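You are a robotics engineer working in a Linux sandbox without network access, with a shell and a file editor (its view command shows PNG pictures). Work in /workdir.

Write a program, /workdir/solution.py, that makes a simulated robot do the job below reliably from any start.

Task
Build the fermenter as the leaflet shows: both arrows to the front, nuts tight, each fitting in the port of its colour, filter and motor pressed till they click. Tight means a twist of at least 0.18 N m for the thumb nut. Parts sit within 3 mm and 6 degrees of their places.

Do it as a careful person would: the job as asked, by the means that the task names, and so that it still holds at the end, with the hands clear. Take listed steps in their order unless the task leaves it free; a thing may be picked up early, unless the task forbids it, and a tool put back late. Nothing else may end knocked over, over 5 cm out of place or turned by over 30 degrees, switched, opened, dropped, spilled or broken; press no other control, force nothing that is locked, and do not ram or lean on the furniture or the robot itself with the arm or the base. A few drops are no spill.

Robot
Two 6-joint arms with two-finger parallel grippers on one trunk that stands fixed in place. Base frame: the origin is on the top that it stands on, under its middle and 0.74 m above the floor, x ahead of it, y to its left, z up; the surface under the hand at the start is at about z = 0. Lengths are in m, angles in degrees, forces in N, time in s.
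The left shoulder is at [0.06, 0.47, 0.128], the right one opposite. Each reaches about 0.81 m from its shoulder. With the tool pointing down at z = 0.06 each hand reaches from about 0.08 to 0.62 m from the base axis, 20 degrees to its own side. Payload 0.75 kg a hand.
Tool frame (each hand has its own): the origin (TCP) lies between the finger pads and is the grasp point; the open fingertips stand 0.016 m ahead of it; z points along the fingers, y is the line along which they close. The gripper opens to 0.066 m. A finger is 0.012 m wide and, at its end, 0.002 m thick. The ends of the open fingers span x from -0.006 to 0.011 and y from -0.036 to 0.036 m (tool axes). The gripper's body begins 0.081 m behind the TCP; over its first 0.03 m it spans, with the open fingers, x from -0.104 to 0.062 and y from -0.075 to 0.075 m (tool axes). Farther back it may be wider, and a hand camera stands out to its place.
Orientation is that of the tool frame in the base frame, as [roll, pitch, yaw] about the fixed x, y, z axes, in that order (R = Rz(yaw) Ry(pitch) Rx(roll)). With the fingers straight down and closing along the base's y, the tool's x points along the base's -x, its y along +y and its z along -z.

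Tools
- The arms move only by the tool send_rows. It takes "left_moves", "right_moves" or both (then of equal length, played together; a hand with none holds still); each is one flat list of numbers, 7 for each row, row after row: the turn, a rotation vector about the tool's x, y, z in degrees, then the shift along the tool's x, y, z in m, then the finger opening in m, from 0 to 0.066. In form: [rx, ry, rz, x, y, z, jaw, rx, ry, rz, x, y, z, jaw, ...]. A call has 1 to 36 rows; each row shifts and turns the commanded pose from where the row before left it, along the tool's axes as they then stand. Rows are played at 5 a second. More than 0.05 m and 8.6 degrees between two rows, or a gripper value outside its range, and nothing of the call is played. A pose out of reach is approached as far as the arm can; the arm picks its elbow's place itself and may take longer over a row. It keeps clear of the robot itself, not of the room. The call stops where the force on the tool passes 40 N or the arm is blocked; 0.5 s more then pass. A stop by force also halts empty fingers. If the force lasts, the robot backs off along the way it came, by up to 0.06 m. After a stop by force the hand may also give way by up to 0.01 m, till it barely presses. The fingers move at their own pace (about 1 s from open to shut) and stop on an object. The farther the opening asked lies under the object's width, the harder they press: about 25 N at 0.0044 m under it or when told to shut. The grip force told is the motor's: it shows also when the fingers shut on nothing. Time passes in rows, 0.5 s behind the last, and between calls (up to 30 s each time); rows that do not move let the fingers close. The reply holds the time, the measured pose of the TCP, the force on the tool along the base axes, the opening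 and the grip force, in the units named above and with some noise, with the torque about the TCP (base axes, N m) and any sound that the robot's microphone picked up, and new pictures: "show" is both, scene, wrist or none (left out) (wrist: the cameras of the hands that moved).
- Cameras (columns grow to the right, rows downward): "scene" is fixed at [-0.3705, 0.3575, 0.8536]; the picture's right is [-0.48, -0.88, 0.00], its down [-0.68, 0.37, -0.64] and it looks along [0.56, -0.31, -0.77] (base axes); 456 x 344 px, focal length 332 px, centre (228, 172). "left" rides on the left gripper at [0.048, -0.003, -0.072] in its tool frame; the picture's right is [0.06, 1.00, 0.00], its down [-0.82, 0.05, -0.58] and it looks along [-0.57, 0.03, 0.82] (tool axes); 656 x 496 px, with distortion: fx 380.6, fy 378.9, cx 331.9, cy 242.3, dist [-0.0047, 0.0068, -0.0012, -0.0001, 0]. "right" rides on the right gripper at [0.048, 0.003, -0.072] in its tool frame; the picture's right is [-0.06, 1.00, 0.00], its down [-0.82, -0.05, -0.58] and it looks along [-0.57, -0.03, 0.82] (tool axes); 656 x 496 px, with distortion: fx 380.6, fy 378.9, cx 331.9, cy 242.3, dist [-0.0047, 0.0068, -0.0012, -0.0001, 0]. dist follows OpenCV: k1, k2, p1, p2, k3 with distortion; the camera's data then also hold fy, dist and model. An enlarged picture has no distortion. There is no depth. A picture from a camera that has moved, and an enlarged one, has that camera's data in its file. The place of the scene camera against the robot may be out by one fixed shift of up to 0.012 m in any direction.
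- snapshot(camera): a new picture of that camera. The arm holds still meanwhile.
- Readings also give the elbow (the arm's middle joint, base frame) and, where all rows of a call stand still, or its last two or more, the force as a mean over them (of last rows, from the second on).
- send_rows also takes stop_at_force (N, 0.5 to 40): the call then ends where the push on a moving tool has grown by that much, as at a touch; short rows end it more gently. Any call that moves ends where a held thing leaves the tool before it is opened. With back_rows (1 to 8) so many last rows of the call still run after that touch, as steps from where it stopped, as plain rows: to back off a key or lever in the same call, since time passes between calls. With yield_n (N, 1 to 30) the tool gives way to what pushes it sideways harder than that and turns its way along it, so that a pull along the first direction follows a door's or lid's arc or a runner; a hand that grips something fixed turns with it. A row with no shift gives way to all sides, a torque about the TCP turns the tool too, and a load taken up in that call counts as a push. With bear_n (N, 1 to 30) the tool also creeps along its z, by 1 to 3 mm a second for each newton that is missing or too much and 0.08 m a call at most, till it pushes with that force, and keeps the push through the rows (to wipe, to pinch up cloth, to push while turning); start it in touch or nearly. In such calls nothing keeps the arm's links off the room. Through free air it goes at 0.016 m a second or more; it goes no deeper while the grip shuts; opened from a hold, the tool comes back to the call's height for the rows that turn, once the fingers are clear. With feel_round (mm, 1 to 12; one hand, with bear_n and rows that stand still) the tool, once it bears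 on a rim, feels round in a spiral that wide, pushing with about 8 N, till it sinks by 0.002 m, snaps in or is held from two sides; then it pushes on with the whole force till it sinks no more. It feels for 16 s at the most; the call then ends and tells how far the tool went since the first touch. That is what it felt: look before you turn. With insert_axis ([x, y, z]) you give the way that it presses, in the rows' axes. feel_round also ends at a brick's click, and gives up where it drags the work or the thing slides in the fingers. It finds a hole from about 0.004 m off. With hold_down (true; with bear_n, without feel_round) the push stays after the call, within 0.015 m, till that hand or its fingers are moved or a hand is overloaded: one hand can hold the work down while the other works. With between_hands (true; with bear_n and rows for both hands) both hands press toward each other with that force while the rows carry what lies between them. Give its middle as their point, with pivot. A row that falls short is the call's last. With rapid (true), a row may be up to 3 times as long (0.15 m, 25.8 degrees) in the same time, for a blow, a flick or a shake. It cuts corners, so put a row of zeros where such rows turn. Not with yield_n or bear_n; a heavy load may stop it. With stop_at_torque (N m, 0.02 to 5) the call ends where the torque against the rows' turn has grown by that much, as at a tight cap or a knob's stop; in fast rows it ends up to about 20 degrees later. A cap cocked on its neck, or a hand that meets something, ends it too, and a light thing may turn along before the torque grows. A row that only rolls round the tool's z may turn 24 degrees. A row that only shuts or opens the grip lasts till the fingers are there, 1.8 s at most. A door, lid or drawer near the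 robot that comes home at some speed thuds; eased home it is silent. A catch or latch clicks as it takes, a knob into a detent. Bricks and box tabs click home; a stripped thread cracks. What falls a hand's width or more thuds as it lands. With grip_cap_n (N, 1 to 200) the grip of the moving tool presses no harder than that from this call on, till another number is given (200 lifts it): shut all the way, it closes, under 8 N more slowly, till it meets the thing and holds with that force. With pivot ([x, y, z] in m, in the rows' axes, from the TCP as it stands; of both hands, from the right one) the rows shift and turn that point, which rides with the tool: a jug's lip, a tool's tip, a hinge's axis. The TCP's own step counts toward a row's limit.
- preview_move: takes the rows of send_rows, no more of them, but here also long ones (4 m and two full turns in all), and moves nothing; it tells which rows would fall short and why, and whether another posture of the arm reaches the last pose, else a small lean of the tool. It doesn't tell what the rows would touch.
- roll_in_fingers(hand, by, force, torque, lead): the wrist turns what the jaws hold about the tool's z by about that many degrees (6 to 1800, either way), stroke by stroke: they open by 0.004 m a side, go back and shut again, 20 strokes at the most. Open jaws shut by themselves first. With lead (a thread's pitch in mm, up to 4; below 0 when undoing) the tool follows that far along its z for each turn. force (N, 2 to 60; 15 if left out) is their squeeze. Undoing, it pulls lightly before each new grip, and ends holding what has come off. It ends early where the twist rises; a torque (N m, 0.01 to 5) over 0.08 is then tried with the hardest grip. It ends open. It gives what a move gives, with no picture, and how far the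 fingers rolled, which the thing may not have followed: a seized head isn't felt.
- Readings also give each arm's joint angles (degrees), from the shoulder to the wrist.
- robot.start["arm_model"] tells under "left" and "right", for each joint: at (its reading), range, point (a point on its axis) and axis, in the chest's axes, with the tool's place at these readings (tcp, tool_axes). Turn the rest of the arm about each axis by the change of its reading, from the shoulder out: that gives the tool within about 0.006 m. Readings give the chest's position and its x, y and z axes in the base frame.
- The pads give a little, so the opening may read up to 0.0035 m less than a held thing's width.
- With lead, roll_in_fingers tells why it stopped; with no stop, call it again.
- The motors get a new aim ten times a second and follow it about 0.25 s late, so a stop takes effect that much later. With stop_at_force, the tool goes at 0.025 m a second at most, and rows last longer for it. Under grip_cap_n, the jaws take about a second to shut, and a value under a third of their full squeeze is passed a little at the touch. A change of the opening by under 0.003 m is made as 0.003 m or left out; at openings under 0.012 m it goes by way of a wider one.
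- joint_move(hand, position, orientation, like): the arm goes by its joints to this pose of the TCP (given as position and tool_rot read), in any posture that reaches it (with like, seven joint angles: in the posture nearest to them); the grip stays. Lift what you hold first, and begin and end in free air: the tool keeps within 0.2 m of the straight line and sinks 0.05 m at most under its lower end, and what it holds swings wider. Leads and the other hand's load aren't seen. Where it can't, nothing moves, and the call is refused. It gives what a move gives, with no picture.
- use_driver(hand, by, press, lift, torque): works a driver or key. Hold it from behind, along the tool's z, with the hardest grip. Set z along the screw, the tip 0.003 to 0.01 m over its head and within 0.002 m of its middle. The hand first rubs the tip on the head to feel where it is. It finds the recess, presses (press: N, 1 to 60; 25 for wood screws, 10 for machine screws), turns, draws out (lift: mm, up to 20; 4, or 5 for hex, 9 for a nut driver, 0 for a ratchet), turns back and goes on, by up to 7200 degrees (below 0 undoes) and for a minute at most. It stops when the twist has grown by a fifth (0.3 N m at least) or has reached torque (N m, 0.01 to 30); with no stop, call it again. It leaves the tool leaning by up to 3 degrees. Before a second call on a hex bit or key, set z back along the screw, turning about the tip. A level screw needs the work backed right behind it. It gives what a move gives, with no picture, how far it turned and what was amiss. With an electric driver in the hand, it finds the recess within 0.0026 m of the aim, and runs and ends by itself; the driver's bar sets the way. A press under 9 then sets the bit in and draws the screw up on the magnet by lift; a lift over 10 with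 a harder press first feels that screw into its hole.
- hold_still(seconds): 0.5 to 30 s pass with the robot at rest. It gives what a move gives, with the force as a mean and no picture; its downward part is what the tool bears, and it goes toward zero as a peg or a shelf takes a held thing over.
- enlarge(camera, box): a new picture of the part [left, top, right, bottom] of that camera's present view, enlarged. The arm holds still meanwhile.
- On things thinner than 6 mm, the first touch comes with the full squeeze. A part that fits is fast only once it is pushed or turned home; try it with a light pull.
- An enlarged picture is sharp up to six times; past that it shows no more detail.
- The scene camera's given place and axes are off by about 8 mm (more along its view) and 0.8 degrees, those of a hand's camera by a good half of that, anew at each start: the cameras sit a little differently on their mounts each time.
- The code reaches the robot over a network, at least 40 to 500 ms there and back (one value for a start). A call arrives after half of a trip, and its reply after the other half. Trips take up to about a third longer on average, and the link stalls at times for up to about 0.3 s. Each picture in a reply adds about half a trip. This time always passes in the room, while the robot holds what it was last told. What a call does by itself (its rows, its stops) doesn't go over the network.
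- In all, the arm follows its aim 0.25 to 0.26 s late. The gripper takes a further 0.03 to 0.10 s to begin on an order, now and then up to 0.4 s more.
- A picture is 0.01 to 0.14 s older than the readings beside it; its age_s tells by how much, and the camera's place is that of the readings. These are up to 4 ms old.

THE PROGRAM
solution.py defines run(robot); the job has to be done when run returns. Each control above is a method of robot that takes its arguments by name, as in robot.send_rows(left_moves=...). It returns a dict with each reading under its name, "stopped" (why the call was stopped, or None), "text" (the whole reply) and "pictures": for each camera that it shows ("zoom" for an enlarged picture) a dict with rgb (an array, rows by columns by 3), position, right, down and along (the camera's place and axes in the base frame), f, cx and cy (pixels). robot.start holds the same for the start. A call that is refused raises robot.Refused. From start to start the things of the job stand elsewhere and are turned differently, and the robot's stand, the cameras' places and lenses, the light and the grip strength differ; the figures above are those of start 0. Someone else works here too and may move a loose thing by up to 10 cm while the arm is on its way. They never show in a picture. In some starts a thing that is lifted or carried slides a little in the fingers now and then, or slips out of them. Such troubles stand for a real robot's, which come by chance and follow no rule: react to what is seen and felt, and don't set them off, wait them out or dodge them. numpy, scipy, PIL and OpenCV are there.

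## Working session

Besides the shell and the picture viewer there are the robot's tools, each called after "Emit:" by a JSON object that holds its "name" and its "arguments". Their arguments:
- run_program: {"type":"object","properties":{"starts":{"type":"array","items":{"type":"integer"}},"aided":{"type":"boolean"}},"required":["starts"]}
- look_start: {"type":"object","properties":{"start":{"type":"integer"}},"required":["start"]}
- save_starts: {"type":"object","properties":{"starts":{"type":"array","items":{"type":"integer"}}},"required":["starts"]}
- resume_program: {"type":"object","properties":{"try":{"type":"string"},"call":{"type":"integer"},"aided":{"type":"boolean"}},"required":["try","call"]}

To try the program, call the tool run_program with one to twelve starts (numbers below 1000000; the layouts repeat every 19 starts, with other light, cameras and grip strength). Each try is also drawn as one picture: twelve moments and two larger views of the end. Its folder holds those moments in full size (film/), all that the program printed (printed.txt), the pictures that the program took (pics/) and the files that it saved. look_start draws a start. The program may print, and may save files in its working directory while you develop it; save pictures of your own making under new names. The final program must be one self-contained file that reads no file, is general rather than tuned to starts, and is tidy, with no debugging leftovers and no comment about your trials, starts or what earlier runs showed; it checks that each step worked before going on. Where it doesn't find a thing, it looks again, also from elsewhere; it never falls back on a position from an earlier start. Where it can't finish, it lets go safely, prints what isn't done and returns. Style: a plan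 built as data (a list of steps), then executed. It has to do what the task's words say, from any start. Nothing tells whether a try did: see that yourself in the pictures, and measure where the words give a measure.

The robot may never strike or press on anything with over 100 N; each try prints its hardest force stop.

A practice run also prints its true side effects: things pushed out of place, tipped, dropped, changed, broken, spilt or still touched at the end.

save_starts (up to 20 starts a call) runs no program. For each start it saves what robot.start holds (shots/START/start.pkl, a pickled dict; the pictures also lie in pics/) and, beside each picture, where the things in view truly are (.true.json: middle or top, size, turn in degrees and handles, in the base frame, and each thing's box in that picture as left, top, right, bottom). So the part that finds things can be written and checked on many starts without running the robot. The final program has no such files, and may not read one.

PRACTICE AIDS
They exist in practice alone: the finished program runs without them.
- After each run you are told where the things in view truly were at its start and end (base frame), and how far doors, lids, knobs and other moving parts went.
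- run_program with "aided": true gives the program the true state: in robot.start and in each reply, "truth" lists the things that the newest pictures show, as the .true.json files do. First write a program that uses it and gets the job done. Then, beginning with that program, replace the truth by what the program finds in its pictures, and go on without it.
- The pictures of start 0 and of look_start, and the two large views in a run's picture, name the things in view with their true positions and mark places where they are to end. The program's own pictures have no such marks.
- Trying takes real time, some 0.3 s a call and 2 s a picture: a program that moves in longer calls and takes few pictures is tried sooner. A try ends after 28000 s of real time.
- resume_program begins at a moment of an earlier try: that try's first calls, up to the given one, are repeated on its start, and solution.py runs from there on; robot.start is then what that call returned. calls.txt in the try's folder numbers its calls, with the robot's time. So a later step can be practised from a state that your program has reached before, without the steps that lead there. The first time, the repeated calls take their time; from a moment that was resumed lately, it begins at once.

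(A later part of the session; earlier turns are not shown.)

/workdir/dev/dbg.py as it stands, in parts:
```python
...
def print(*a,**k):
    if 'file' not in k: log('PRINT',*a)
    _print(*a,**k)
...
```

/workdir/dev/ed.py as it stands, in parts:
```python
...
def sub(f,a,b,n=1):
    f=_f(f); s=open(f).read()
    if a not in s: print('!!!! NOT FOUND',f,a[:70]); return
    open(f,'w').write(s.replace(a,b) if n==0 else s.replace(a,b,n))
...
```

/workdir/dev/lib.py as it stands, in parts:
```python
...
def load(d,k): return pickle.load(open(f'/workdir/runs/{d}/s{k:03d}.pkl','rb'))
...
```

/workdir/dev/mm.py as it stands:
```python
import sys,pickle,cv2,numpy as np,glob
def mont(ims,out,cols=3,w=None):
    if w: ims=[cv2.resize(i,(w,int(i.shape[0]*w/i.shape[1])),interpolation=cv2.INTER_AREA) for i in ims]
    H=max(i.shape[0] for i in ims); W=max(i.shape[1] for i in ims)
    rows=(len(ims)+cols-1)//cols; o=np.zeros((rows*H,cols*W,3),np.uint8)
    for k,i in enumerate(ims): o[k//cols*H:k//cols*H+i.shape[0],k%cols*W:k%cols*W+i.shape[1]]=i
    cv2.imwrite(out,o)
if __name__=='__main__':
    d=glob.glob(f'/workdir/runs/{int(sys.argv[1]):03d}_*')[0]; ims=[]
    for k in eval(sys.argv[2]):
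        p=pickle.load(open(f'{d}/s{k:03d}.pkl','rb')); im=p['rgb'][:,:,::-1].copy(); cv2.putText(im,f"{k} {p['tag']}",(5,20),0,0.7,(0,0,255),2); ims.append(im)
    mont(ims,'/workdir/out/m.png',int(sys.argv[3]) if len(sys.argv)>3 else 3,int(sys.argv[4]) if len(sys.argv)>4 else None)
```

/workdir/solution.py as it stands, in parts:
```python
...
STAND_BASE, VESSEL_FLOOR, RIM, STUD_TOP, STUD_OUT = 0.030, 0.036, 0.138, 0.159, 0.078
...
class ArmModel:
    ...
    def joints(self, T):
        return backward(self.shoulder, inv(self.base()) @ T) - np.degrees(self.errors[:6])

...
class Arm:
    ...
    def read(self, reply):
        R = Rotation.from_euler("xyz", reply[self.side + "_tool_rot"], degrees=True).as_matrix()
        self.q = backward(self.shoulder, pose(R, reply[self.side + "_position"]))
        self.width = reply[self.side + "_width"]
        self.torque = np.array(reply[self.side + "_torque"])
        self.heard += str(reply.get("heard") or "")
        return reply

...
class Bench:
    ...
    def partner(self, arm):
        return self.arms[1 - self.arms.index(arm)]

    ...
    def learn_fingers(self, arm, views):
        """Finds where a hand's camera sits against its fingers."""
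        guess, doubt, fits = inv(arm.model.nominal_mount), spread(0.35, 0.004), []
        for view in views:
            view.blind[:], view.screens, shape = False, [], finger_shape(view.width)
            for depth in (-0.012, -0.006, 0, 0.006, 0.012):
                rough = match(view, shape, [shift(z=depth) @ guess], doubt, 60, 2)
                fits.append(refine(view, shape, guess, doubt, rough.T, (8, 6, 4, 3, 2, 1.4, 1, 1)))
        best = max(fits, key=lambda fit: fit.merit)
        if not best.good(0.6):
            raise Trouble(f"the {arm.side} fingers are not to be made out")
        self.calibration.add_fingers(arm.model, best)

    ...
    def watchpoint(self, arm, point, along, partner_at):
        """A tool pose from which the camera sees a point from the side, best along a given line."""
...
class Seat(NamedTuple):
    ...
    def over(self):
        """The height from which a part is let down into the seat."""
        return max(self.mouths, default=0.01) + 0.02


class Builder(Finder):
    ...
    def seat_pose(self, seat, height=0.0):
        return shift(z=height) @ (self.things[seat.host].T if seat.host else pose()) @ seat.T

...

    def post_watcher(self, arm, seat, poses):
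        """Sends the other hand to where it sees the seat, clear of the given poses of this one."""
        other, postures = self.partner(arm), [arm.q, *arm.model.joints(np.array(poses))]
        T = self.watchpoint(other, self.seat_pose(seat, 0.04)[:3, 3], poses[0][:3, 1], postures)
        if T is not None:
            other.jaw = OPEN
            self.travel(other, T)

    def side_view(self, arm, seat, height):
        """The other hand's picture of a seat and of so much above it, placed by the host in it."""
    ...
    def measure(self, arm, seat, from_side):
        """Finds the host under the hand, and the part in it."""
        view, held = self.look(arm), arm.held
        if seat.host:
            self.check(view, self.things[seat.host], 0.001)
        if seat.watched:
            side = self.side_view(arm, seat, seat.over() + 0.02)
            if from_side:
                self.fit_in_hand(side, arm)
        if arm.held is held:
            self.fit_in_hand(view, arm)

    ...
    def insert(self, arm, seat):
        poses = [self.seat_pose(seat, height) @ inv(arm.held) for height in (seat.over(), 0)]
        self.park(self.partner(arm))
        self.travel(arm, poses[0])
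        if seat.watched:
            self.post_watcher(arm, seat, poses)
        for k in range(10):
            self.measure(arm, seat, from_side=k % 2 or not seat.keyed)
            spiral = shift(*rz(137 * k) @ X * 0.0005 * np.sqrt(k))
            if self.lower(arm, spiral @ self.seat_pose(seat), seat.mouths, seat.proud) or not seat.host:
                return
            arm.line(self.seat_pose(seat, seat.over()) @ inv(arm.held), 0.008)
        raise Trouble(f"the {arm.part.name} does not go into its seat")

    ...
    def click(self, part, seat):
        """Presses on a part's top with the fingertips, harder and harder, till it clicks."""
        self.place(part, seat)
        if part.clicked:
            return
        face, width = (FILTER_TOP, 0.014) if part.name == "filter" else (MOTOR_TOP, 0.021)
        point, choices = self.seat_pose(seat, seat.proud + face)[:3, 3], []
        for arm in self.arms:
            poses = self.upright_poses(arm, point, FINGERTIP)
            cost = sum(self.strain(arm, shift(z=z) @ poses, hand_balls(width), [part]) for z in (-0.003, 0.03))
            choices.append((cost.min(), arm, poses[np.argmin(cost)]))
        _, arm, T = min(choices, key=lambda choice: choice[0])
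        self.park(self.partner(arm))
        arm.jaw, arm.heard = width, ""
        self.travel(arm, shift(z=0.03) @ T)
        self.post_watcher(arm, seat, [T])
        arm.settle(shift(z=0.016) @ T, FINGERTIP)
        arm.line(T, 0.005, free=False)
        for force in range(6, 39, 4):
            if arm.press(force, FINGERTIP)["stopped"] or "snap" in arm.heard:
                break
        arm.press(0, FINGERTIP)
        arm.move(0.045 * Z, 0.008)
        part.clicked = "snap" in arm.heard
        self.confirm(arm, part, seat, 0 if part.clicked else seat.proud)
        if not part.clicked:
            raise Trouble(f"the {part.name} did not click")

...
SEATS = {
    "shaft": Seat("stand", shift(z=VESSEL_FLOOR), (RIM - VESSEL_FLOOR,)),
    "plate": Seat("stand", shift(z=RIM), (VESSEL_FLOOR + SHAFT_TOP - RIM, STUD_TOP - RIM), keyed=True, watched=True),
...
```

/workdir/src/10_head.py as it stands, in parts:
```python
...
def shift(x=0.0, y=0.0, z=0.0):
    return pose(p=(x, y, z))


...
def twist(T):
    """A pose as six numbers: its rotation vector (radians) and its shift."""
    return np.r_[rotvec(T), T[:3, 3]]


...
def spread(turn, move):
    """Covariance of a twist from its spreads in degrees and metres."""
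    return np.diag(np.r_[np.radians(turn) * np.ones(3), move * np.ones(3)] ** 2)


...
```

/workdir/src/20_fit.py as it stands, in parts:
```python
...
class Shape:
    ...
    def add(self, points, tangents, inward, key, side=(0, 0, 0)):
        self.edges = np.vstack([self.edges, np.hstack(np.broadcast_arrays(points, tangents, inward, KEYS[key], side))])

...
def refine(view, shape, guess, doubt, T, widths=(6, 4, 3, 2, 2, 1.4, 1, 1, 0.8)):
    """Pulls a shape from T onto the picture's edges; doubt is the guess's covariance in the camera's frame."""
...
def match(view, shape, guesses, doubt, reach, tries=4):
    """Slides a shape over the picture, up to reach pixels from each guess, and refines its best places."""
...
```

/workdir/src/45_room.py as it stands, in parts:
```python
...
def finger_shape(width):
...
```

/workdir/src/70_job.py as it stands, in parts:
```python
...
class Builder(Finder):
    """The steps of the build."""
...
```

```bash
cd /workdir && cat dev/dbg.py dev/ed.py dev/brief.py; ls runs; ls dev
```

```text
# ================================================================== DEV ONLY
import pickle, time, traceback, os
np.set_printoptions(linewidth=200, suppress=True)
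class Spy:
    def __init__(s, robot):
        s._r = robot; s.start = robot.start; s.Refused = robot.Refused; s.n = 0; s.last_truth=[]; s.t=0; s.force={}
        s.f = open('calls.log', 'a'); s.eat(robot.start)
    def eat(s, r):
        if r.get('truth') is not None: s.last_truth = r['truth']
        s.t=r.get('time_s',s.t)
        for side in ('left','right'): s.force[side]=r.get(side+'_contact_force',s.force.get(side))
    def __getattr__(s, name):
        if name.startswith('__'): raise AttributeError(name)
        def f(**k):
            r = getattr(s._r, name)(**k); s.n += 1; s.eat(r)
            kk = {a: (len(b) // 7 if a.endswith('_moves') else b) for a, b in k.items()}
            side = k.get('hand') or k.get('camera') or ('left' if 'left_moves' in k else 'right')
            extra = [l for l in r['text'].split('\n') if not l.startswith(('left', 'right', 'chest', 'time_s','taken','stops so far')) and l.strip()]
            print(s.n, name, kk, {a[len(side)+1:]: r[a] for a in r if a.startswith(side) and 'elbow' not in a and 'joint' not in a}, r['stopped'], extra, file=s.f, flush=True)
            if extra and name=='send_rows': log('  !!',side,str(extra)[:200])
            for cam, p in (r.get('pictures') or {}).items():
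                s.pic = dict(p, truth=r.get('truth'), cam=k.get('camera'), n=s.n)
            return r
        return f
def log(*a):
    print(SPY.n, *a, file=open('log.txt', 'a'))
def fmt(T): return f"p{(T[:3,3]*1000).round(1)} ax{np.degrees(T[:2,2]).round(1)} yaw{heading(T[:3,0]):.1f}"
def dtw(A,B): return (twist(inv(A)@B)*[57.3,57.3,57.3,1e3,1e3,1e3]).round(1)
def patch(cls,name):
    def deco(f):
        old=getattr(cls,name); setattr(cls,name,lambda self,*a,**k: f(lambda *a2,**k2: old(self,*a2,**k2),self,*a,**k))
    return deco
@patch(Bench,'look')
def _(old, self, arm, *a, **k):
    v = old(arm, *a, **k); v.n = SPY.n; v.im = v.rgb[:, :, ::-1].copy(); v.truth=SPY.pic['truth']
    os.makedirs('v', exist_ok=True)
    e = cv2.morphologyEx(v.blind.astype(np.uint8), cv2.MORPH_GRADIENT, np.ones((2, 2))) > 0; v.im[e] = (255, 128, 0)
    cv2.putText(v.im, f"{v.n} {arm.side}", (5, 490), 0, 0.7, (0, 255, 255), 2)
    cv2.imwrite(f'v/{v.n:04d}.jpg', v.im)
    p = dict(SPY.pic); p['rgb'] = cv2.imencode('.png', p['rgb'])[1]
    pickle.dump(dict(pic=p, side=arm.side, q=v.q, state=state_of(self)), open(f'v/{v.n:04d}.pkl', 'wb'))
    return v
def paint(v, shape, fit):
    if not hasattr(v, 'im'): return
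    p, px, n, k = v.samples(shape, fit.T)
    if len(p) == 0: return
    off, st = nearest_edges(v, px, n, k, 1)
    for q, o, s in zip(px, off, st): cv2.circle(v.im, tuple(np.rint(q * 16).astype(int)), 14, (0, 255, 0) if abs(o) < .9 and s > .2 else (0, 0, 255), -1, cv2.LINE_AA, 4)
    cv2.imwrite(f'v/{v.n:04d}.jpg', v.im, [cv2.IMWRITE_JPEG_QUALITY, 90])
NAMES = {'stand': 'fermenter stand', 'holder': 'probe holder', 'leaflet': 'leaflet', 'shaft': 'stirrer shaft', 'plate': 'head plate', 'motor': 'stirrer motor',
         'first nut': 'thumb nut', 'second nut': 'thumb nut', 'yellow': 'temperature probe', 'blue': 'oxygen probe', 'red': 'acidity probe', 'green': 'air pipe', 'condenser': 'condenser', 'filter': 'air filter'}
def terr(thing,T,truth=None):
    c=apply(T,(thing.tip+thing.top)/2*Z) if thing.name not in('holder','stand') else None
    ts=[t for t in (truth or SPY.last_truth or []) if t['name']==NAMES[thing.name]]
    if not ts: return ''
    if c is None: c=np.r_[T[:2,3],ts[0]['centre'][2]+T[2,3]]
    t=min(ts,key=lambda t:norm(c-t['centre']))
    return f"ERR{((c-t['centre'])*1000).round(1)} true{t['centre']} y{t['yaw']:.0f} t{t['tilt']}"
@patch(Bench,'fit')
def _(old, self, view, thing, T, *a, **k):
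    f = old(view, thing, T, *a, **k)
    if not getattr(self,'quiet',0):
        paint(view, thing.shape, f)
        log('  fit', view.arm.side[0], thing.name, f'{f.hits}/{f.count}', fmt(view.place @ f.T), 'd', ((view.place @ f.T - T[0])[:3, 3] * 1000).round(1), terr(thing,view.place@f.T,view.truth))
    return f
@patch(Finder,'spot')
def _(old,self,view,thing):
    self.quiet=1; f=old(view,thing); self.quiet=0
    if f.good(0.55,40): paint(view,thing.shape,f)
    self.spots=getattr(self,'spots','')+f' {view.n}:{f.hits}/{f.count}'*(f.hits>0); return f
@patch(Finder,'locate')
def _(old,self,views,thing,*a,**k):
    self.spots=''; r=old(views,thing,*a,**k)
    log('  locate',thing.name,self.spots,*((fmt(thing.T),'mark',thing.mark,terr(thing,thing.T,[t for v in views for t in v.truth or []])) if r else ('NO',))); return r
@patch(Builder,'fit_in_hand')
def _(old,self,view,arm):
    G=arm.held; f=old(view,arm); paint(view,arm.part.shape,f); N=inv(arm.tool())@view.place@f.T
    log('  hand',view.arm.side[0],arm.part.name,f'{f.hits}/{f.count}',dtw(shift(*PAD),N@inv(G)@shift(*PAD)),'ax',np.degrees((view.place@f.T)[:2,2]).round(1),terr(arm.part,view.place@f.T),'before',terr(arm.part,arm.tool()@G)[:22])
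    return f
@patch(Builder,'best_way')
def _(old,self,part,*a):
    t=time.time(); w=old(part,*a)
    log(' way',part.name,fmt(self.seat_pose(w[2])),f'{self.total:.0f}'+(w[2].host[:1] or 'T'),w[0].side,'tilt',round(np.degrees(np.arctan2(w[1][2,0],-w[1][2,2]))),f'{time.time()-t:.1f}s'); return w
GOAL=None
@patch(Builder,'lower')
def _(old,self,arm,goal,*a,**k):
    global GOAL
    GOAL=goal
    try: r=old(arm,goal,*a,**k)
    finally: GOAL=None
    log(' lowered',r); return r
@patch(Arm,'send')
def _(old,self,rows,**k):
    r=old(rows,**k)
    pickle.dump((SPY.n,self.side,self.aim,self.q,self.part and self.part.name,len(rows),GOAL is not None,SPY.force[self.side]),open('joints.pkl','ab'))
    if GOAL is not None and self.part:
        D=inv(GOAL)@self.tool()@self.held; tip=self.part.tip*Z
        log('   ',traceback.extract_stack()[-4].name[:3],f'tip{((apply(D,tip)-tip)*1000).round(1)} ax{np.degrees(D[:2,2]).round(1)} yaw{heading(D[:3,0]):.1f} F{SPY.force[self.side]} w{self.width}')
    return r
@patch(Arm,'grip')
def _(old,self,jaw,**k):
    r=old(jaw,**k)
    if jaw==0 and k.get('grip_cap_n')!=15: log('  closed',self.width,r[self.side+'_grasp_force'])
    return r
@patch(Arm,'roll')
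def _(old,self,a,**k):
    r=old(a,**k)
    if a>0: log('  roll',round(a,1),f'q5 {self.q[5]:.1f} tq {-self.torque@forward(self.shoulder,self.q)[:3,2]:.2f}',np.round(SPY.force[self.side]).astype(int),self.width,f'lag {(self.aim-self.q)[5]:.1f}',nutinfo(self))
    return r
def nutinfo(arm):
    ts=[t for t in SPY.last_truth or [] if t['name']=='thumb nut']; ps=[t for t in SPY.last_truth or [] if t['name']=='head plate']
    if not ts or not ps: return ''
    p=apply(arm.tool(),PAD); t=min(ts,key=lambda t:norm(p-t['centre']))
    return f"nut {t['yaw']} {((p-t['centre'])*1000).round(0)} plate {ps[0]['centre']} {ps[0]['yaw']}"
@patch(Arm,'press')
def _(old,self,F,*a,**k):
    r=old(F,*a,**k)
    if GOAL is None and F: log('  press',F,fmt(self.tool()@shift(*FINGERTIP)),SPY.force[self.side])
    return r
@patch(Arm,'settle')
def _(old,self,T,point,*a,**k):
    n=SPY.n; relax=self.relax; self.relax=lambda:(log('  !! blocked',(self.miss(T,point)*1000).round(1)),relax())
    try: old(T,point,*a,**k)
    finally: del self.relax
def state_of(b):
    c=b.calibration; ms=c.models; simple=(int,float,bool,str,np.ndarray,type(None),tuple)
    return pickle.dumps(dict(things={n:{k:v for k,v in t.__dict__.items() if isinstance(v,simple) and k not in('hold','radius','tip','top')} for n,t in b.things.items()},
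        stock=[t.name for t in b.stock], built=[t.name for t in b.built], arms=[dict({k:v for k,v in a.__dict__.items() if isinstance(v,simple)},part=a.part and a.part.name,model=a.model.__dict__) for a in b.arms],
        marks=c.marks,cov=c.covariance,sightings=[(ms.index(s[0]),*s[1:]) for s in c.sightings],fingers=[(ms.index(s[0]),*s[1:]) for s in c.finger_fits]))
def restore(b,blob):
    d=pickle.loads(blob); c=b.calibration
    for n,t in d['things'].items(): b.things[n].__dict__.update(t)
    b.built=[b.things[n] for n in d.get('built',['stand'])]; b.stock=[b.things[n] for n in d['stock']]; b.things['holder'].shape=holder_shape(d['stock'])
    for a,s in zip(b.arms,d['arms']):
        a.model.__dict__.update(s.pop('model')); a.__dict__.update(s); a.part=a.part and b.things[a.part]
    c.marks,c.covariance=d['marks'],d['cov']; c.sightings=[(c.models[s[0]],*s[1:]) for s in d['sightings']]; c.finger_fits=[(c.models[s[0]],*s[1:]) for s in d['fingers']]
_perform=perform; _run=run; _print=print; RESUME=None; STOP=None
def print(*a,**k):
    if 'file' not in k: log('PRINT',*a)
    _print(*a,**k)
def perform(b,skill,name):
    global RESUME
    if RESUME:
        if (skill,name)!=RESUME[1]: return True
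        n,blob=pickle.load(open(f'/workdir/runs/{RESUME[0]}/state/{skill}_{name}.pkl','rb')); restore(b,blob); SPY.n=n; RESUME=None
    if (skill,name)==STOP: raise StopIteration
    os.makedirs('state',exist_ok=True); pickle.dump((SPY.n,state_of(b)),open(f'state/{skill}_{name}.pkl','wb'))
    log('STEP',skill,name,f't={SPY.t:.0f} real={time.time()-T0:.0f}')
    return _perform(b,skill,name)
def run(robot):
    global SPY,T0
    SPY=Spy(robot); T0=time.time()
    if RESUME: SPY.start=pickle.load(open(f'/workdir/runs/{RESUME[0]}/start.pkl','rb'))
    pickle.dump(dict(SPY.start),open('start.pkl','wb'))
    try: _run(SPY)
    except StopIteration: pass
    except Exception: log(traceback.format_exc()[-1500:]); print('EXC')
    log('END',f't={SPY.t:.0f} real={time.time()-T0:.0f}')
import glob
def _f(f): return glob.glob(f'/workdir/src/{f}*')[0] if '/' not in f else '/workdir/'+f
def sub(f,a,b,n=1):
    f=_f(f); s=open(f).read()
    if a not in s: print('!!!! NOT FOUND',f,a[:70]); return
    open(f,'w').write(s.replace(a,b) if n==0 else s.replace(a,b,n))
def between(f,a,b,new):
    f=_f(f); s=open(f).read()
    try: i=s.index(a); j=s.index(b,i) if b else len(s)
    except ValueError: print('!!!! NOT FOUND',f,a[:70]); open('/tmp/lost.txt','a').write(new); return
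    open(f,'w').write(s[:i]+new+s[j:])
import sys,re,glob
def brief(path):
    out=[];cur=''
    for l in open(path):
        w=l.split()
        if len(w)<2 or not w[0].isdigit(): cur+='\n'+l.rstrip(); continue
        l=re.sub(r"'stops so far[^']*',? ?",'',l); w=l.split()
        if l.strip().endswith('[]'): continue
        k=w[1]; e=re.search(r'ERR\[(.*?)\]',l); e='('+','.join(f'{float(x):.0f}'.replace('-0','0') for x in e[1].split())+')' if e else ''
        h=re.search(r'(\d+)/(\d+)',l)
        if k in('STEP','END'): out.append(cur); cur=w[0]+' '+' '.join(x for x in w[2:] if '=' not in x)+':'
        elif k=='fit': cur+=f' {w[2]}.{w[3][:3]} {h[0]}{e}'
        elif k=='hand':
            d=[float(x) for x in re.search(r'\[(.*?)\]',l)[1].split()]
            cur+=f' {w[2]}.HAND {h[0]}{e}'+(str([round(x) for x in d]).replace(' ','') if max(map(abs,d))>1.9 else '')
        elif k=='way': cur+=' '+'/'.join([w[-5],w[-4][0],w[-2]])
        elif k=='locate' and 'survey' not in cur: cur+=' loc'+(e or ('+' if 'NO' not in l else '-'))
        elif k=='locate' and 'NO' not in l: cur+=f' {w[2][:3]}{e}'
        elif k=='fol': cur+='.'
        elif k in('pre','press'): cur+='p'
        elif k=='roll': cur+='R' if float(w[2])>10 else ' '+w[6][1:]
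        elif k=='lowered': cur+='IN' if w[2]=='True' else f'JAM@{w[0]}'
        elif k=='!!': cur+=' !'+('tq' if 'torque grew' in l else w[0]+' '.join(w[3:])[:70])
        elif k=='PRINT': cur+=f' <<{w[0]} '+l.split('PRINT')[1].split(':')[-1].strip()[:70]+'>>'
    return out[1:]+[cur]
for p in sys.argv[1].split(','):
    for d in sorted(glob.glob(f'/workdir/runs/{p}'+('' if 'start' in p else '*'))):
        print('==',d.split('/')[-1],open(d+'/log.txt').read().strip().split('\n')[-1][-40:])
        for l in brief(d+'/log.txt'):
            if len(sys.argv)<3 or re.search(sys.argv[2],l): print(l[:int(sys.argv[3]) if len(sys.argv)>3 else 420])
002_start14
003_start0
004_start14
005_start3
005_start5
005_start7
006_start0
006_start6
006_start9
007_start14
008_start14
009_start14
010_start14
011_start14
012_start14
013_start14
014_start14
015_start14
016_start14
017_start14
018_start14
019_start14
020_start1
021_start10
021_start12
021_start15
021_start18
021_start2
021_start4
021_start5
021_start8
022_start1
022_start5
023_start22
023_start24
023_start27
023_start28
023_start29
023_start30
024_start24
025_start24
026_start29
027_start31
027_start32
027_start33
027_start34
027_start35
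027_start36
027_start37
027_start38
027_start40
027_start43
027_start45
027_start48
028_start31
029_start31
029_start32
029_start37
030_start31
031_start31
031_start32
032_start31
032_start32
033_start31
033_start43
034_start37
034_start38
034_start45
034_start58
034_start59
034_start60
034_start61
034_start63
034_start65
034_start66
034_start67
034_start68
035_start37
035_start58
035_start60
035_start61
035_start62
035_start69
035_start70
035_start71
035_start72
035_start73
035_start74
035_start87
a1.py
aid.py
base0.py
brief.py
c1.py
c2.py
c3.py
dbg.py
e1.py
e2.py
e3.py
ed.py
exp.py
f1.py
fp.py
fr.py
g1.py
g2.py
g3.py
geo.py
lib.py
mm.py
mont.py
n1.py
n2.py
p1.py
p2.py
p3.py
prof.py
r1.py
r2.py
survey.py
t1.py
t2.py
t3.py
t4.py
t5.py
t6.py
t7.py
t8.py
tab.py
v.py
```

```bash
cd /workdir && cp -r src src_old5 && awk '/STEP place shaft/,/STEP place plate/' runs/035_start87/log.txt | cut -c1-220 | head -70; grep -h "hand . shaft" runs/03[345]*/log.txt | cut -c1-200
```

```text
35 STEP place shaft t=109 real=479
35  way shaft p[170.3 -48.1  36.2] ax[-0. -0.] yaw-90.0 14s left tilt -20 3.6s
37   fit l shaft 76/89 p[286.  145.4  -1.2] ax[ 0.  -0.1] yaw-0.2 d [-0.8 -0.2  0.1] ERR[ 1.   1.4 -1.2] true[0.285, 0.144, 0.073] y-175 t0
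39   fit l shaft 67/78 p[285.9 145.9  -1. ] ax[ 0.  -0.1] yaw-0.2 d [-0.   0.5  0.2] ERR[ 1.   1.8 -1. ] true[0.285, 0.144, 0.073] y-175 t0
43   closed 0.0092 29.9
46   fit l stand 0/0 p[170.3 -48.1   0.2] ax[ 0. -0.] yaw-90.0 d [0. 0. 0.] ERR[2.3 1.9 0.2] true[0.168, -0.05, 0.079] y-90 t0
46   fit l stand 0/0 p[170.3 -48.1   0.2] ax[ 0. -0.] yaw-99.0 d [0. 0. 0.] ERR[2.3 1.9 0.2] true[0.168, -0.05, 0.079] y-90 t0
46   hand l shaft 30/49 [ 0.2  4.3 -0.1  1.   0.2  1.4] ax [ 0.8 -3.8] ERR[ 0.8  5.  -2. ] true[0.168, -0.05, 0.237] y154 t1 before ERR[ 1.4  1.  -0.4] tr
47     fol tip[  0.6  -1.  110. ] ax[0.6 0.2] yaw-0.0 F[4.9, -20.3, 7.0] w0.0092
48     fol tip[ -0.5  -1.  107.1] ax[0.6 0.2] yaw-0.0 F[4.0, -19.7, 7.0] w0.0092
49     fol tip[  0.4   0.7 107.4] ax[0.4 0.2] yaw-0.0 F[-3.1, 8.6, -7.1] w0.0092
50     fol tip[ -1.2   0.9 106.5] ax[0.6 0.1] yaw0.0 F[4.3, -19.4, 5.8] w0.0092
51     fol tip[  0.4   0.5 107.3] ax[ 0.5 -0.1] yaw0.0 F[-4.0, 15.7, -11.3] w0.0092
52     fol tip[ -0.4   0.  107. ] ax[0.7 0.1] yaw-0.0 F[3.9, -14.7, 3.8] w0.0092
53     fol tip[ 1.5  0.2 97. ] ax[0. 0.] yaw0.1 F[3.3, -10.8, 1.8] w0.0092
54     fol tip[ 1.1  0.1 96.6] ax[-0.4 -0.3] yaw-0.0 F[4.3, -18.4, 6.7] w0.0092
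55     fol tip[10.2  1.7 41.6] ax[-4.3 -0.7] yaw0.1 F[-1.9, 8.4, 35.6] w0.0053
56     fol tip[ 7.   1.9 34.3] ax[-8.2 -1.6] yaw0.1 F[-0.9, 7.3, 21.4] w0.004
57   !! left ['stopped in row 9 (left hand): the force on the tool passed its limit at 48 N (the readings are from after the stop); the commanded pose is now the measured one']
57     fol tip[ 5.2  1.5 30.5] ax[-9.8 -1.9] yaw-0.1 F[-2.3, 11.8, -6.1] w0.0033
58     fol tip[ 8.9  2.1 37.3] ax[-9.9 -1.7] yaw0.4 F[-2.1, 12.0, -6.2] w0.0033
58 PRINT place shaft: the left arm was stopped in row 9 (left hand): the force on the tool passed its limit at 48 N (the readings are from after the stop); the commanded pose is now the measured one
60   hand l shaft 17/68 [ -0.1 -11.9  -0.1  -0.4  -0.1  -0.4] ax [-7.8 11.1] ERR[ 18.4 -20.9 -45. ] true[0.268, 0.167, 0.156] y-170 t23 before ERR[ 11.8 -13.  -46.9]
61     fol tip[ 1.4 -0.7  6.9] ax[-0.4  0.6] yaw0.2 F[0.7, -0.4, 4.2] w0.0033
62     fol tip[ 1.4 -0.5  1.5] ax[-0.7  1. ] yaw0.5 F[2.1, -2.0, 2.9] w0.0033
63     pre tip[-1.1  4.  -2. ] ax[-0.1  0.4] yaw0.9 F[2.7, -3.3, -1.3] w0.0033
63  lowered True
67  way shaft p[170.3 -48.1  36.2] ax[-0. -0.] yaw-90.0 14s left tilt -20 1.7s
69   fit l shaft 31/94 p[283.1 157.1  -2. ] ax[-0.   0.1] yaw0.8 d [ 4.4 -7.5  0.1] ERR[-27.   34.2  -2. ] true[0.31, 0.123, 0.073] y-171 t0
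69   fit l shaft 48/143 p[304.7 131.9  -1.6] ax[-0.1  0.1] yaw9.7 d [ 26.  -32.7   0.5] ERR[-5.4  9.  -1.6] true[0.31, 0.123, 0.073] y-171 t0
69 PRINT place shaft: the shaft is not where it was
73   locate shaft  73:142/157 p[311.1 124.1  -0.6] ax[-0. -0.] yaw-0.1 mark None ERR[ 1.1  1.1 -0.6] true[0.31, 0.123, 0.073] y-171 t0
73  way shaft p[170.3 -48.1  36.2] ax[-0. -0.] yaw-90.0 14s left tilt -20 1.5s
75   fit l shaft 81/90 p[311.2 124.3  -0.8] ax[ 0.1 -0.2] yaw-0.1 d [ 0.1  0.2 -0.2] ERR[ 1.4  1.1 -0.8] true[0.31, 0.123, 0.073] y-171 t0
77   fit l shaft 68/77 p[311.  124.3  -0.8] ax[ 0.1 -0.1] yaw-0.1 d [-0.2  0.   0. ] ERR[ 1.1  1.2 -0.8] true[0.31, 0.123, 0.073] y-171 t0
82   closed 0.0092 30.4
85   fit l stand 0/0 p[170.3 -48.1   0.2] ax[ 0. -0.] yaw-90.0 d [-0. -0.  0.] ERR[2.3 1.9 0.2] true[0.168, -0.05, 0.079] y-90 t0
85   fit l stand 0/0 p[170.3 -48.1   0.2] ax[ 0. -0.] yaw-99.0 d [-0. -0.  0.] ERR[2.3 1.9 0.2] true[0.168, -0.05, 0.079] y-90 t0
85   hand l shaft 40/57 [-0.   0.3  0.  -0.5 -0.3 -0.5] ax [-0.1 -0.1] ERR[ 1.9  1.  -0.5] true[0.166, -0.05, 0.235] y159 t0 before ERR[ 2.1  1.1 -1.1] tr
86     fol tip[  1.2  -0.6 114.5] ax[ 0.2 -0.2] yaw-0.1 F[4.8, -21.5, 7.9] w0.0092
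87     fol tip[  0.5  -0.3 106.4] ax[ 0.2 -0.2] yaw-0.1 F[3.8, -20.3, 6.7] w0.0092
88     fol tip[ -0.2  -0.2 106.5] ax[ 0.2 -0.2] yaw-0.1 F[5.1, -21.4, 8.6] w0.0092
89     fol tip[ 1.1  0.7 93.3] ax[ 0.2 -0.2] yaw0.0 F[4.4, -21.0, 5.9] w0.0092
90     fol tip[ 0.4 -0.1  5.4] ax[-0.3  0. ] yaw0.0 F[0.4, -3.4, 3.7] w0.0092
91     fol tip[ 2.3  1.  -0.4] ax[-0.8 -0.1] yaw0.2 F[1.7, -10.2, 5.2] w0.0092
92     pre tip[ 3.3  1.  -0.5] ax[-1.1 -0.2] yaw0.2 F[1.7, -10.6, 8.8] w0.0092
92  lowered True
97   fit l stand 115/138 p[170.  -48.6   0. ] ax[0.  0.1] yaw-89.6 d [-0.3 -0.5 -0.1] ERR[2.  1.4 0. ] true[0.168, -0.05, 0.079] y-90 t0
97   fit l shaft 12/25 p[171.2 -49.6  36.9] ax[-0.  -0.2] yaw-89.6 d [ 1.2 -1.   0.9] ERR[2.2 0.2 0.9] true[0.169, -0.05, 0.109] y159 t0
97 STEP place plate t=215 real=566
44   hand l shaft 35/61 [-0.1  0.3  0.  -0.8 -0.4  0.1] ax [-0.2  0.1] ERR[-4.6 -3.5 -0.4] true[0.171, -0.049, 0.238] y-56 t1 before ERR[-4.4 -2.9 -0.6] tr
47   hand l shaft 89/102 [ 0.1  0.4 -0.  -0.3  0.2 -0.7] ax [ 0. -0.] ERR[12.5 -0.4 -0.5] true[0.168, 0.052, 0.235] y-85 t0 before ERR[12.4 -0.4 -1.2] tr
44   hand l shaft 39/54 [-0.1  0.3  0.  -0.4  0.1 -1. ] ax [-0.1 -0.2] ERR[0.3 0.4 0.4] true[0.164, -0.049, 0.233] y-40 t0 before ERR[ 0.2  0.2 -0.7] tr
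48   hand r shaft 74/101 [-0.   0.4 -0.  -0.2  0.4  0.3] ax [-0.4  0.1] ERR[-3.9  0.2 -0.7] true[0.169, -0.048, 0.233] y-49 t0 before ERR[-3.5  0.2 -0.4] tr
48   hand r shaft 75/112 [ 0.1  0.3 -0.  -0.8 -0.1 -0.3] ax [-0.6 -0.4] ERR[ 4.2  2.6 -1.1] true[0.167, -0.05, 0.237] y-81 t1 before ERR[ 3.9  2.2 -1.5] tr
49   hand l shaft 33/50 [-0.1  0.4  0.  -0.6 -0.3 -1.2] ax [-0.2 -0.4] ERR[4.4 0.  0.1] true[0.168, -0.05, 0.234] y-41 t0 before ERR[ 4.6 -0.1 -1.3] tr
45   hand l shaft 52/63 [-0.   0.4  0.  -1.3  0.1 -0.4] ax [ 0.1 -0.3] ERR[-4.1  1.9 -1. ] true[0.167, -0.05, 0.235] y19 t0 before ERR[-4.3  2.7 -1.8] tr
49   hand r shaft 62/80 [ 0.   0.3 -0.  -0.4  0.4 -0.1] ax [-0.3 -0.3] ERR[-3.3  3.5 -0.4] true[0.17, -0.052, 0.234] y106 t1 before ERR[-2.9  3.3 -0.5] tr
48   hand l shaft 44/55 [ 0.2  0.5 -0.1  0.4 -0.2 -0.6] ax [ 0.5 -0.4] ERR[1.7 1.2 0.2] true[0.169, -0.049, 0.233] y158 t1 before ERR[ 2.3  0.3 -0.3] tr
47   hand l shaft 51/64 [ 0.2  0.5 -0.1 -1.4  0.5 -1.1] ax [ 0.1 -0.8] ERR[ 3.  -0.1 -0.5] true[0.168, -0.049, 0.234] y50 t0 before ERR[ 2.6  0.3 -2. ] tr
48   hand l shaft 67/118 [-0.2 -0.7 -0.   1.5 -0.6 -0.2] ax [-0.  1.] ERR[-3.7  3.2 -1. ] true[0.169, 0.05, 0.237] y71 t0 before ERR[-3.1  2.4 -1.1] tr
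44   hand l shaft 48/64 [-0.1  0.3  0.  -0.8 -0.4 -0. ] ax [-0.7 -0.3] ERR[-2.5 -0.1 -0.3] true[0.169, -0.049, 0.235] y-71 t1 before ERR[-2.3  0.4 -0.6] tr
45   hand l shaft 83/116 [-0.4  0.1  0.   0.2  0.1 -0.7] ax [-0.5  0.1] ERR[ 2.5 -1.5 -0.8] true[0.169, 0.051, 0.234] y165 t0 before ERR[ 2.1 -1.9 -1.5] tr
46   hand l shaft 41/61 [ 0.1 -0.7 -0.   1.2  0.3 -0. ] ax [-0.4  0.9] ERR[ 1.7  1.  -1.7] true[0.165, -0.049, 0.235] y155 t0 before ERR[ 1.6  0.4 -1.3] tr
44   hand l shaft 34/53 [ 0.   0.4 -0.  -0.8  0.  -1.1] ax [-0.  -0.5] ERR[0.6 0.8 0.1] true[0.167, -0.05, 0.234] y-39 t0 before ERR[ 0.5  0.9 -1.2] tr
47   hand l shaft 29/51 [-0.1 -0.8  0.   1.   0.1  0.5] ax [-0.5  1.3] ERR[ 4.7 -0.4 -2.2] true[0.17, -0.047, 0.238] y-32 t1 before ERR[ 4.6 -0.5 -1.3] tr
46   hand r shaft 64/77 [ 0.   0.1 -0.  -0.8  0.1 -1. ] ax [-0.4 -0.5] ERR[-3.9  3.3 -0.8] true[0.168, -0.052, 0.238] y106 t1 before ERR[-3.9  2.8 -1.9] tr
45   hand l shaft 46/59 [ 0.  -0.9 -0.   2.2 -0.3 -1.2] ax [-0.1  0.5] ERR[ 2.3  1.5 -0.6] true[0.166, -0.048, 0.23] y158 t0 before ERR[ 2.9 -0.2 -1. ] tr
44   hand l shaft 81/105 [ 0.   0.4  0.  -1.1 -0.  -0.8] ax [ 0.1 -0.2] ERR[12.5 -1.  -0.3] true[0.168, 0.05, 0.234] y-85 t0 before ERR[12.3 -0.3 -1.1] tr
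50   hand l shaft 37/64 [-0.   0.6  0.  -1.4  0.2  0.3] ax [-0.2  0.2] ERR[-2.8 -4.2 -0.3] true[0.172, -0.048, 0.239] y-56 t1 before ERR[-3.2 -3.3 -0.5] tr
85   hand l shaft 44/56 [ 0.   0.1 -0.  -1.1 -0.1 -0.1] ax [ 0.2 -0.2] ERR[ 2.3 -1.  -0.3] true[0.17, -0.05, 0.232] y115 t0 before ERR[ 2.2 -0.1 -0.8] tr
48   hand l shaft 44/60 [ 0.3  0.6 -0.1 -1.   0.2 -0.7] ax [0.3 0.3] ERR[ 0.8 -0.5  0.1] true[0.164, -0.048, 0.238] y-20 t1 before ERR[ 0.8 -0.3 -1. ] tr
48   hand l shaft 53/77 [ 0.1  0.5 -0.  -1.   0.  -0.6] ax [ 0.  -0.4] ERR[ 3.4  0.5 -0.4] true[0.166, -0.002, 0.237] y-118 t0 before ERR[ 3.4  1.  -1.2] tr
46   hand l shaft 47/60 [ 0.1  0.4 -0.  -0.3  0.3 -1.3] ax [-0.3 -0.3] ERR[-3.3 -2.2 -0.2] true[0.17, -0.049, 0.236] y60 t0 before ERR[-3.4 -2.6 -1.5] tr
46   hand l shaft 30/49 [ 0.2  4.3 -0.1  1.   0.2  1.4] ax [ 0.8 -3.8] ERR[ 0.8  5.  -2. ] true[0.168, -0.05, 0.237] y154 t1 before ERR[ 1.4  1.  -0.4] tr
60   hand l shaft 17/68 [ -0.1 -11.9  -0.1  -0.4  -0.1  -0.4] ax [-7.8 11.1] ERR[ 18.4 -20.9 -45. ] true[0.268, 0.167, 0.156] y-170 t23 before ERR[ 11.8 -13.  -46.9]
85   hand l shaft 40/57 [-0.   0.3  0.  -0.5 -0.3 -0.5] ax [-0.1 -0.1] ERR[ 1.9  1.  -0.5] true[0.166, -0.05, 0.235] y159 t0 before ERR[ 2.1  1.1 -1.1] tr
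```

```bash
cd /workdir && cat dev/v.py dev/lib.py && python dev/v.py 035_start87 46,85 2 656
```

```text
import sys,glob,cv2
sys.path.insert(0,'/workdir/dev')
from mm import mont
d=sorted(glob.glob(f'/workdir/runs/{sys.argv[1]}*'))[0]
fs=sorted(glob.glob(d+'/v/*.jpg'))
sel=sys.argv[2] if len(sys.argv)>2 else '0-9999'
out=[]
for part in sel.split(','):
    lo,hi=(part.split('-')+[part])[:2]
    out+=[f for f in fs if int(lo)<=int(f[-8:-4])<=int(hi)]
ims=[cv2.imread(f) for f in out]
if len(sys.argv)>5:
    l,t,r,b=eval(sys.argv[5]); ims=[i[t:b,l:r].copy() for i in ims]
    for i,f in zip(ims,out): cv2.putText(i,f[-8:-4],(3,14),0,0.45,(0,255,255),1)
mont(ims,'/workdir/out/m.png',int(sys.argv[3]) if len(sys.argv)>3 else 3,int(sys.argv[4]) if len(sys.argv)>4 else 500)
print(len(ims))
import sys,pickle,glob,os,time
sys.path.insert(0,'/workdir/dev')
for f in sorted(glob.glob('/workdir/src/*.py')): exec(compile(open(f).read(),f,'exec'))
from mm import mont
np.set_printoptions(linewidth=200,suppress=True)
def load(d,k): return pickle.load(open(f'/workdir/runs/{d}/s{k:03d}.pkl','rb'))
def darkfingers(v):
    dark=(v.lab[...,0]<30).astype(np.uint8); n,l=cv2.connectedComponents(dark)
    m=np.isin(l,[x for x in (l[270,10],l[280,645],l[470,60],l[470,610]) if x>0]).astype(np.uint8)
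    v.blind=cv2.dilate(m,np.ones((9,9)))>0
def draw(v,shape,T,im=None,sc=1):
    im=cv2.resize(v.rgb[:,:,::-1],None,fx=sc,fy=sc,interpolation=cv2.INTER_CUBIC) if im is None else im
    p,px,n,k=v.samples(shape,T)
    if len(p)==0: return im
    off,st=nearest_edges(v,px,n,k,1)
    for q,o,s in zip(px,off,st): cv2.circle(im,tuple(np.rint(((q+.5)*sc-.5)*16).astype(int)),16,(0,255,0) if abs(o)<.9 and s>.2 else (0,0,255),-1,cv2.LINE_AA,4)
    return im
def crop(v,shape,T,size=480,text=None):
    p,px,n,k=v.samples(shape,T)
    if len(p)<2: px=np.array([[0,0],v.size])
    lo=px.min(0)-20; hi=px.max(0)+20; c=(lo+hi)/2; h=(hi-lo).max()/2; sc=size/2/h
    im=draw(v,shape,T,sc=sc); im=cv2.getRectSubPix(im,(size,size),tuple((c*sc).tolist()))
    if text: cv2.putText(im,text,(4,16),0,0.55,(255,0,255),2)
    return im
def truth(p,name):
    for t in p['truth']:
        if t['name']==name: return t
import types
def vload(run,n):
    d=pickle.load(open(sorted(glob.glob(f'/workdir/runs/{run}*'))[0]+f'/v/{n:04d}.pkl','rb')); p=d['pic']; p['rgb']=cv2.imdecode(p['rgb'],1)
    v=View(p); v.place=d['place']; v.q=d['q']; m=object.__new__(ArmModel); m.__dict__.update(d['model']); v.model=m
    v.blind=finger_mask(v,m.mount(),d['width']); v.d=d; v.truth=p['truth']; v.n=n; return v
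_d=open('/workdir/dev/dbg.py').read()
for _a,_b in (('def fmt','def patch'),('NAMES =','@patch(Bench,\'fit\')'),('def state_of','_perform=')): exec(_d[_d.index(_a):_d.index(_b)])
SPY=types.SimpleNamespace(last_truth=None)
def rdir(run): return sorted(glob.glob(f'/workdir/runs/{run}' + ('' if 'start' in run else '*')))[0]
def bench(run): return Builder(types.SimpleNamespace(start=pickle.load(open(rdir(run)+'/start.pkl','rb'))))
def vids(run): return [int(f[-8:-4]) for f in sorted(glob.glob(rdir(run)+'/v/*.pkl'))]
def vload(run,n,b=None,state=True):
    b=b or bench(run); d=pickle.load(open(rdir(run)+f'/v/{n:04d}.pkl','rb')); p=d['pic']; p['rgb']=cv2.imdecode(p['rgb'],1)
    s=pickle.loads(d['state'])
    if state: restore(b,d['state'])
    else:
        for a,x in zip(b.arms,s['arms']): a.q,a.width=x['q'],x['width']
    arm=b.arms[d['side']=='right']; b.robot.snapshot=lambda camera:{'pictures':{camera:p}}
    v=b.look(arm); v.truth=p['truth']; v.n=n; v.b=b; return v
import json
def truth_bench(k):
    b=Builder(types.SimpleNamespace(start=pickle.load(open(f'/workdir/shots/{k}/start.pkl','rb'))))
    ts={}
    for f in glob.glob(f'/workdir/shots/{k}/pics/*.true.json'):
        for t in json.load(open(f))['things']:
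            if t not in ts.setdefault(t['name'],[]) and not any(o['centre']==t['centre'] for o in ts[t['name']]): ts[t['name']].append(t)
    for n,th in b.things.items():
        if th in b.stock or NAMES[n] not in ts: continue
        t=ts[NAMES[n]][-(n=='second nut')]
        th.T=pose(rz(t['yaw']),(*t['centre'][:2],0))
        if n=='motor': th.T=pose(rz(t['yaw'])@ry(90),t['centre'])@shift(z=-0.0415)
    if b.things['stand'].T is None: b.things['stand'].T=pose(rz(-90),(0.168,-0.05,0))
    for p in b.stock: p.T=b.things['holder'].T@shift(*SLOTS[p.name],HOLDER_TOP)
    b.ts=ts
    for t in b.things.values(): t.lost=t.T is None
    return b
def show(c):
    for t,row in zip(TILTS,c):
        if np.isfinite(row).any(): print(f'{t:4d}',''.join('.' if not np.isfinite(x) else str(min(9,int(x))) for x in row))
def scatter(series,w=520,h=380,title=''):
    im=np.full((h,w,3),255,np.uint8); P=np.vstack([np.c_[x,y] for x,y in series]); lo,hi=np.percentile(P,0.1,0),np.percentile(P,99.9,0); pad=(hi-lo)*0.05+1e-9; lo-=pad; hi+=pad
    to=lambda p:np.c_[45+(p[:,0]-lo[0])/(hi-lo)[0]*(w-55),h-22-(p[:,1]-lo[1])/(hi-lo)[1]*(h-35)].astype(int)
    for k in (0,1):
        st=10**np.floor(np.log10((hi-lo)[k]/4)); st*=[m for m in(1,2,5,10) if (hi-lo)[k]/st/m<9][0]
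        for v in np.arange(np.ceil(lo[k]/st)*st,hi[k],st):
            a,b=lo.copy(),hi.copy(); a[k]=b[k]=v; a,b=to(np.array([a,b])); cv2.line(im,a,b,(215,215,215))
            cv2.putText(im,f'{round(v,6):g}',(a[0]-12,h-6) if k==0 else (2,a[1]+4),0,0.4,(0,0,0))
    for i,(x,y) in enumerate(series):
        c=cv2.cvtColor(np.uint8([[[i*47%180,255,200]]]),cv2.COLOR_HSV2BGR)[0,0].tolist()
        for p in to(np.c_[x,y]): cv2.circle(im,p,2,c,-1)
    cv2.putText(im,title,(60,12),0,0.45,(0,0,0)); return im
def joints(run):
    f=open(rdir(run)+'/joints.pkl','rb'); J=[]
    while True:
        try: J.append(pickle.load(f))
        except EOFError: return J
import re
def calls(run):
    """per send: n, side, aim, q, part, rows, lowering, tau, dq, daim"""
    C={int(l.split()[0]):l for l in open(rdir(run)+'/calls.log')}; out=[]; last={}
    for n,side,aim,q,part,rows,low,_ in joints(run):
        d=eval(re.search(r"\{'position.*?\}",C[n])[0]); F=np.array(d['contact_force']); p=forward(np.zeros(3),q)[:3,3]
        tau=-joint_twists(np.zeros(3),q).T@np.r_[np.array(d['torque'])+np.cross(p,F),F]
        l=last.get(side,(q,aim,tau)); last[side]=(q,aim,tau)
        out.append(types.SimpleNamespace(n=n,side=side,aim=aim,q=q,part=part,rows=rows,low=low,tau=tau,dq=q-l[0],daim=aim-l[1],dtau=tau-l[2],F=F,w=d['width'],lag=aim-q))
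    return out
2
```

View /workdir/out/m.png

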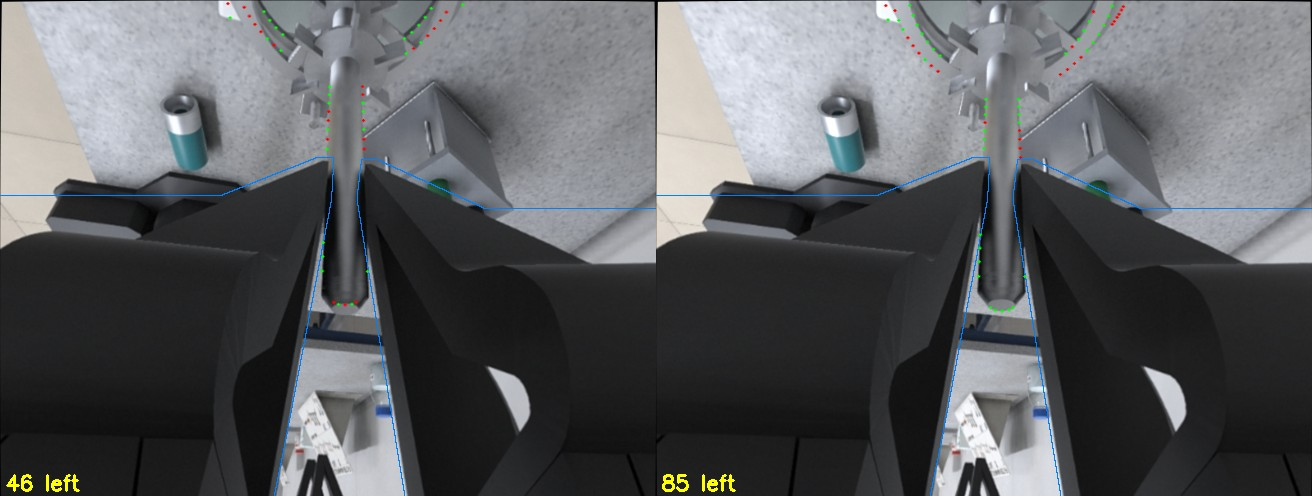

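```bash
cd /workdir && cat > dev/f2.py <<'EOF'
from lib import *
import sys
runs=[d for d in sorted(glob.glob('/workdir/runs/0[23]*')) if os.path.exists(d+'/start.pkl')]
seen=set(); res={}
for d in runs:
    k=d.split('start')[-1]
    if k in seen: continue
    seen.add(k)
    b=Builder(types.SimpleNamespace(start=pickle.load(open(d+'/start.pkl','rb'))))
    for arm in b.arms:
        v=arm.first_view; guess=inv(arm.model.nominal_mount); shape=finger_shape(arm.width); row=[]
        for name,doubt in (('tight',spread(0.35,0.004)),('mid',spread(0.35,0.008)),('mid2',spread(0.5,0.008)),('loose',spread(1,0.008))):
            fits=[]
            for depth in (-0.012,0,0.012):
                rough=match(v,shape,[shift(z=depth)@guess],doubt,60,2)
                fits.append(refine(v,shape,guess,doubt,rough.T,(16,12,8,8,6,4,3,2,1.4,1,1)))
            f=max(fits,key=lambda f:f.merit); t=twist(guess@inv(f.T))*[57.3,57.3,57.3,1e3,1e3,1e3]
            res.setdefault(name,[]).append((f.share,*t)); row.append(f'{f.hits}/{f.count}')
        if min(res[n][-1][0] for n in res)<0.8: print(k,arm.side,row,np.round(res['loose'][-1][1:],1))
for n,r in res.items():
    r=np.array(r); print(n,len(r),'min share',r[:,0].min().round(2),'mean',r.mean(0).round(2),'sd',r.std(0).round(2))
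EOF
cd dev && time python f2.py
```

```text
2 right ['98/123', '98/123', '98/123', '107/123'] [ 0.4 -1.  -0.  -0.3 -5.1  4. ]
33 left ['96/124', '96/124', '105/124', '107/124'] [ 1.1 -0.5  0.4 -0.1 -0.1  2.1]
33 right ['95/121', '95/121', '96/121', '100/121'] [ 0.9  0.3 -0.2 -4.6 -2.9  5.4]
35 right ['98/123', '99/123', '101/123', '108/123'] [ 1.1 -0.9  0.5 -3.3  1.1  1.4]
36 right ['99/124', '99/124', '104/124', '107/124'] [ 0.7  0.5  0.2 -1.5 -5.4  2.8]
40 left ['88/119', '87/119', '91/119', '103/119'] [ 1.4 -0.5 -0.1  6.3 -0.5  6.1]
43 right ['96/121', '97/121', '99/121', '107/121'] [ 1.2  0.3  0.4 -1.6  1.8  8.4]
68 right ['91/117', '92/117', '102/117', '107/117'] [ 1.2 -0.7  0.1 -6.3  5.8 10.6]
74 right ['63/116', '64/116', '93/116', '101/116'] [ 1.6  0.3 -0.7  2.   3.  14.3]
87 right ['90/118', '90/118', '103/118', '106/118'] [ 1.2 -0.6  0.4 -1.4  6.  11.7]
tight 88 min share 0.54 mean [ 0.84  0.39 -0.01 -0.03 -1.1   0.21 -0.31] sd [0.05 0.15 0.11 0.29 3.04 3.34 5.28]
mid 88 min share 0.55 mean [ 0.84  0.4  -0.   -0.03 -1.11  0.21 -0.31] sd [0.05 0.16 0.09 0.29 3.1  3.37 5.3 ]
mid2 88 min share 0.76 mean [ 0.86  0.55 -0.01 -0.03 -1.09  0.42 -0.29] sd [0.03 0.23 0.17 0.3  3.1  3.41 5.3 ]
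loose 88 min share 0.83 mean [ 0.88  0.71 -0.05 -0.04 -1.02  0.66 -0.28] sd [0.02 0.3  0.39 0.3  3.07 3.46 5.29]
real	1m52.843s
user	1m44.208s
sys	0m6.807s
```

```bash
cd /workdir && python - <<'EOF'
exec(open('/workdir/dev/ed.py').read())
sub('60',"guess, doubt, fits = inv(arm.model.nominal_mount), spread(0.35, 0.004), []","guess, doubt, fits = inv(arm.model.nominal_mount), spread(1, 0.008), []")
sub('60',"for depth in (-0.012, -0.006, 0, 0.006, 0.012):","for depth in (-0.012, 0, 0.012):")
sub('60',"rough.T, (8, 6, 4, 3, 2, 1.4, 1, 1)))","rough.T, (16, 12, 8, 8, 6, 4, 3, 2, 1.4, 1, 1)))")
sub('80','(RIM - VESSEL_FLOOR,)),','(RIM - VESSEL_FLOOR,), watched=True),')
sub('70','''    def post_watcher(self, arm, seat, poses):
        """Sends the other hand to where it sees the seat, clear of the given poses of this one."""
        other, postures = self.partner(arm), [arm.q, *arm.model.joints(np.array(poses))]
        T = self.watchpoint(other, self.seat_pose(seat, 0.04)[:3, 3], poses[0][:3, 1], postures)
''','''    def post_watcher(self, arm, part, seat, poses):
        """Sends the other hand to where it sees a part in its seat, clear of the given poses of this one."""
        other, postures = self.partner(arm), [arm.q, *arm.model.joints(np.array(poses))]
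        T = self.watchpoint(other, self.seat_pose(seat, max(part.hold, 0.04))[:3, 3], poses[0][:3, 1], postures)
''')
sub('70',"self.post_watcher(arm, seat, poses)","self.post_watcher(arm, arm.part, seat, poses)")
sub('70',"self.post_watcher(arm, seat, [T])","self.post_watcher(arm, part, seat, [T])")
sub('70',"side = self.side_view(arm, seat, seat.over() + 0.02)","side = self.side_view(arm, seat, seat.over() + arm.part.hold)")
EOF
cat src/*.py dev/dbg.py > solution.py; echo 'STOP=("place","plate")' >> solution.py; python -c "import solution"
```

```text
(no output)
```

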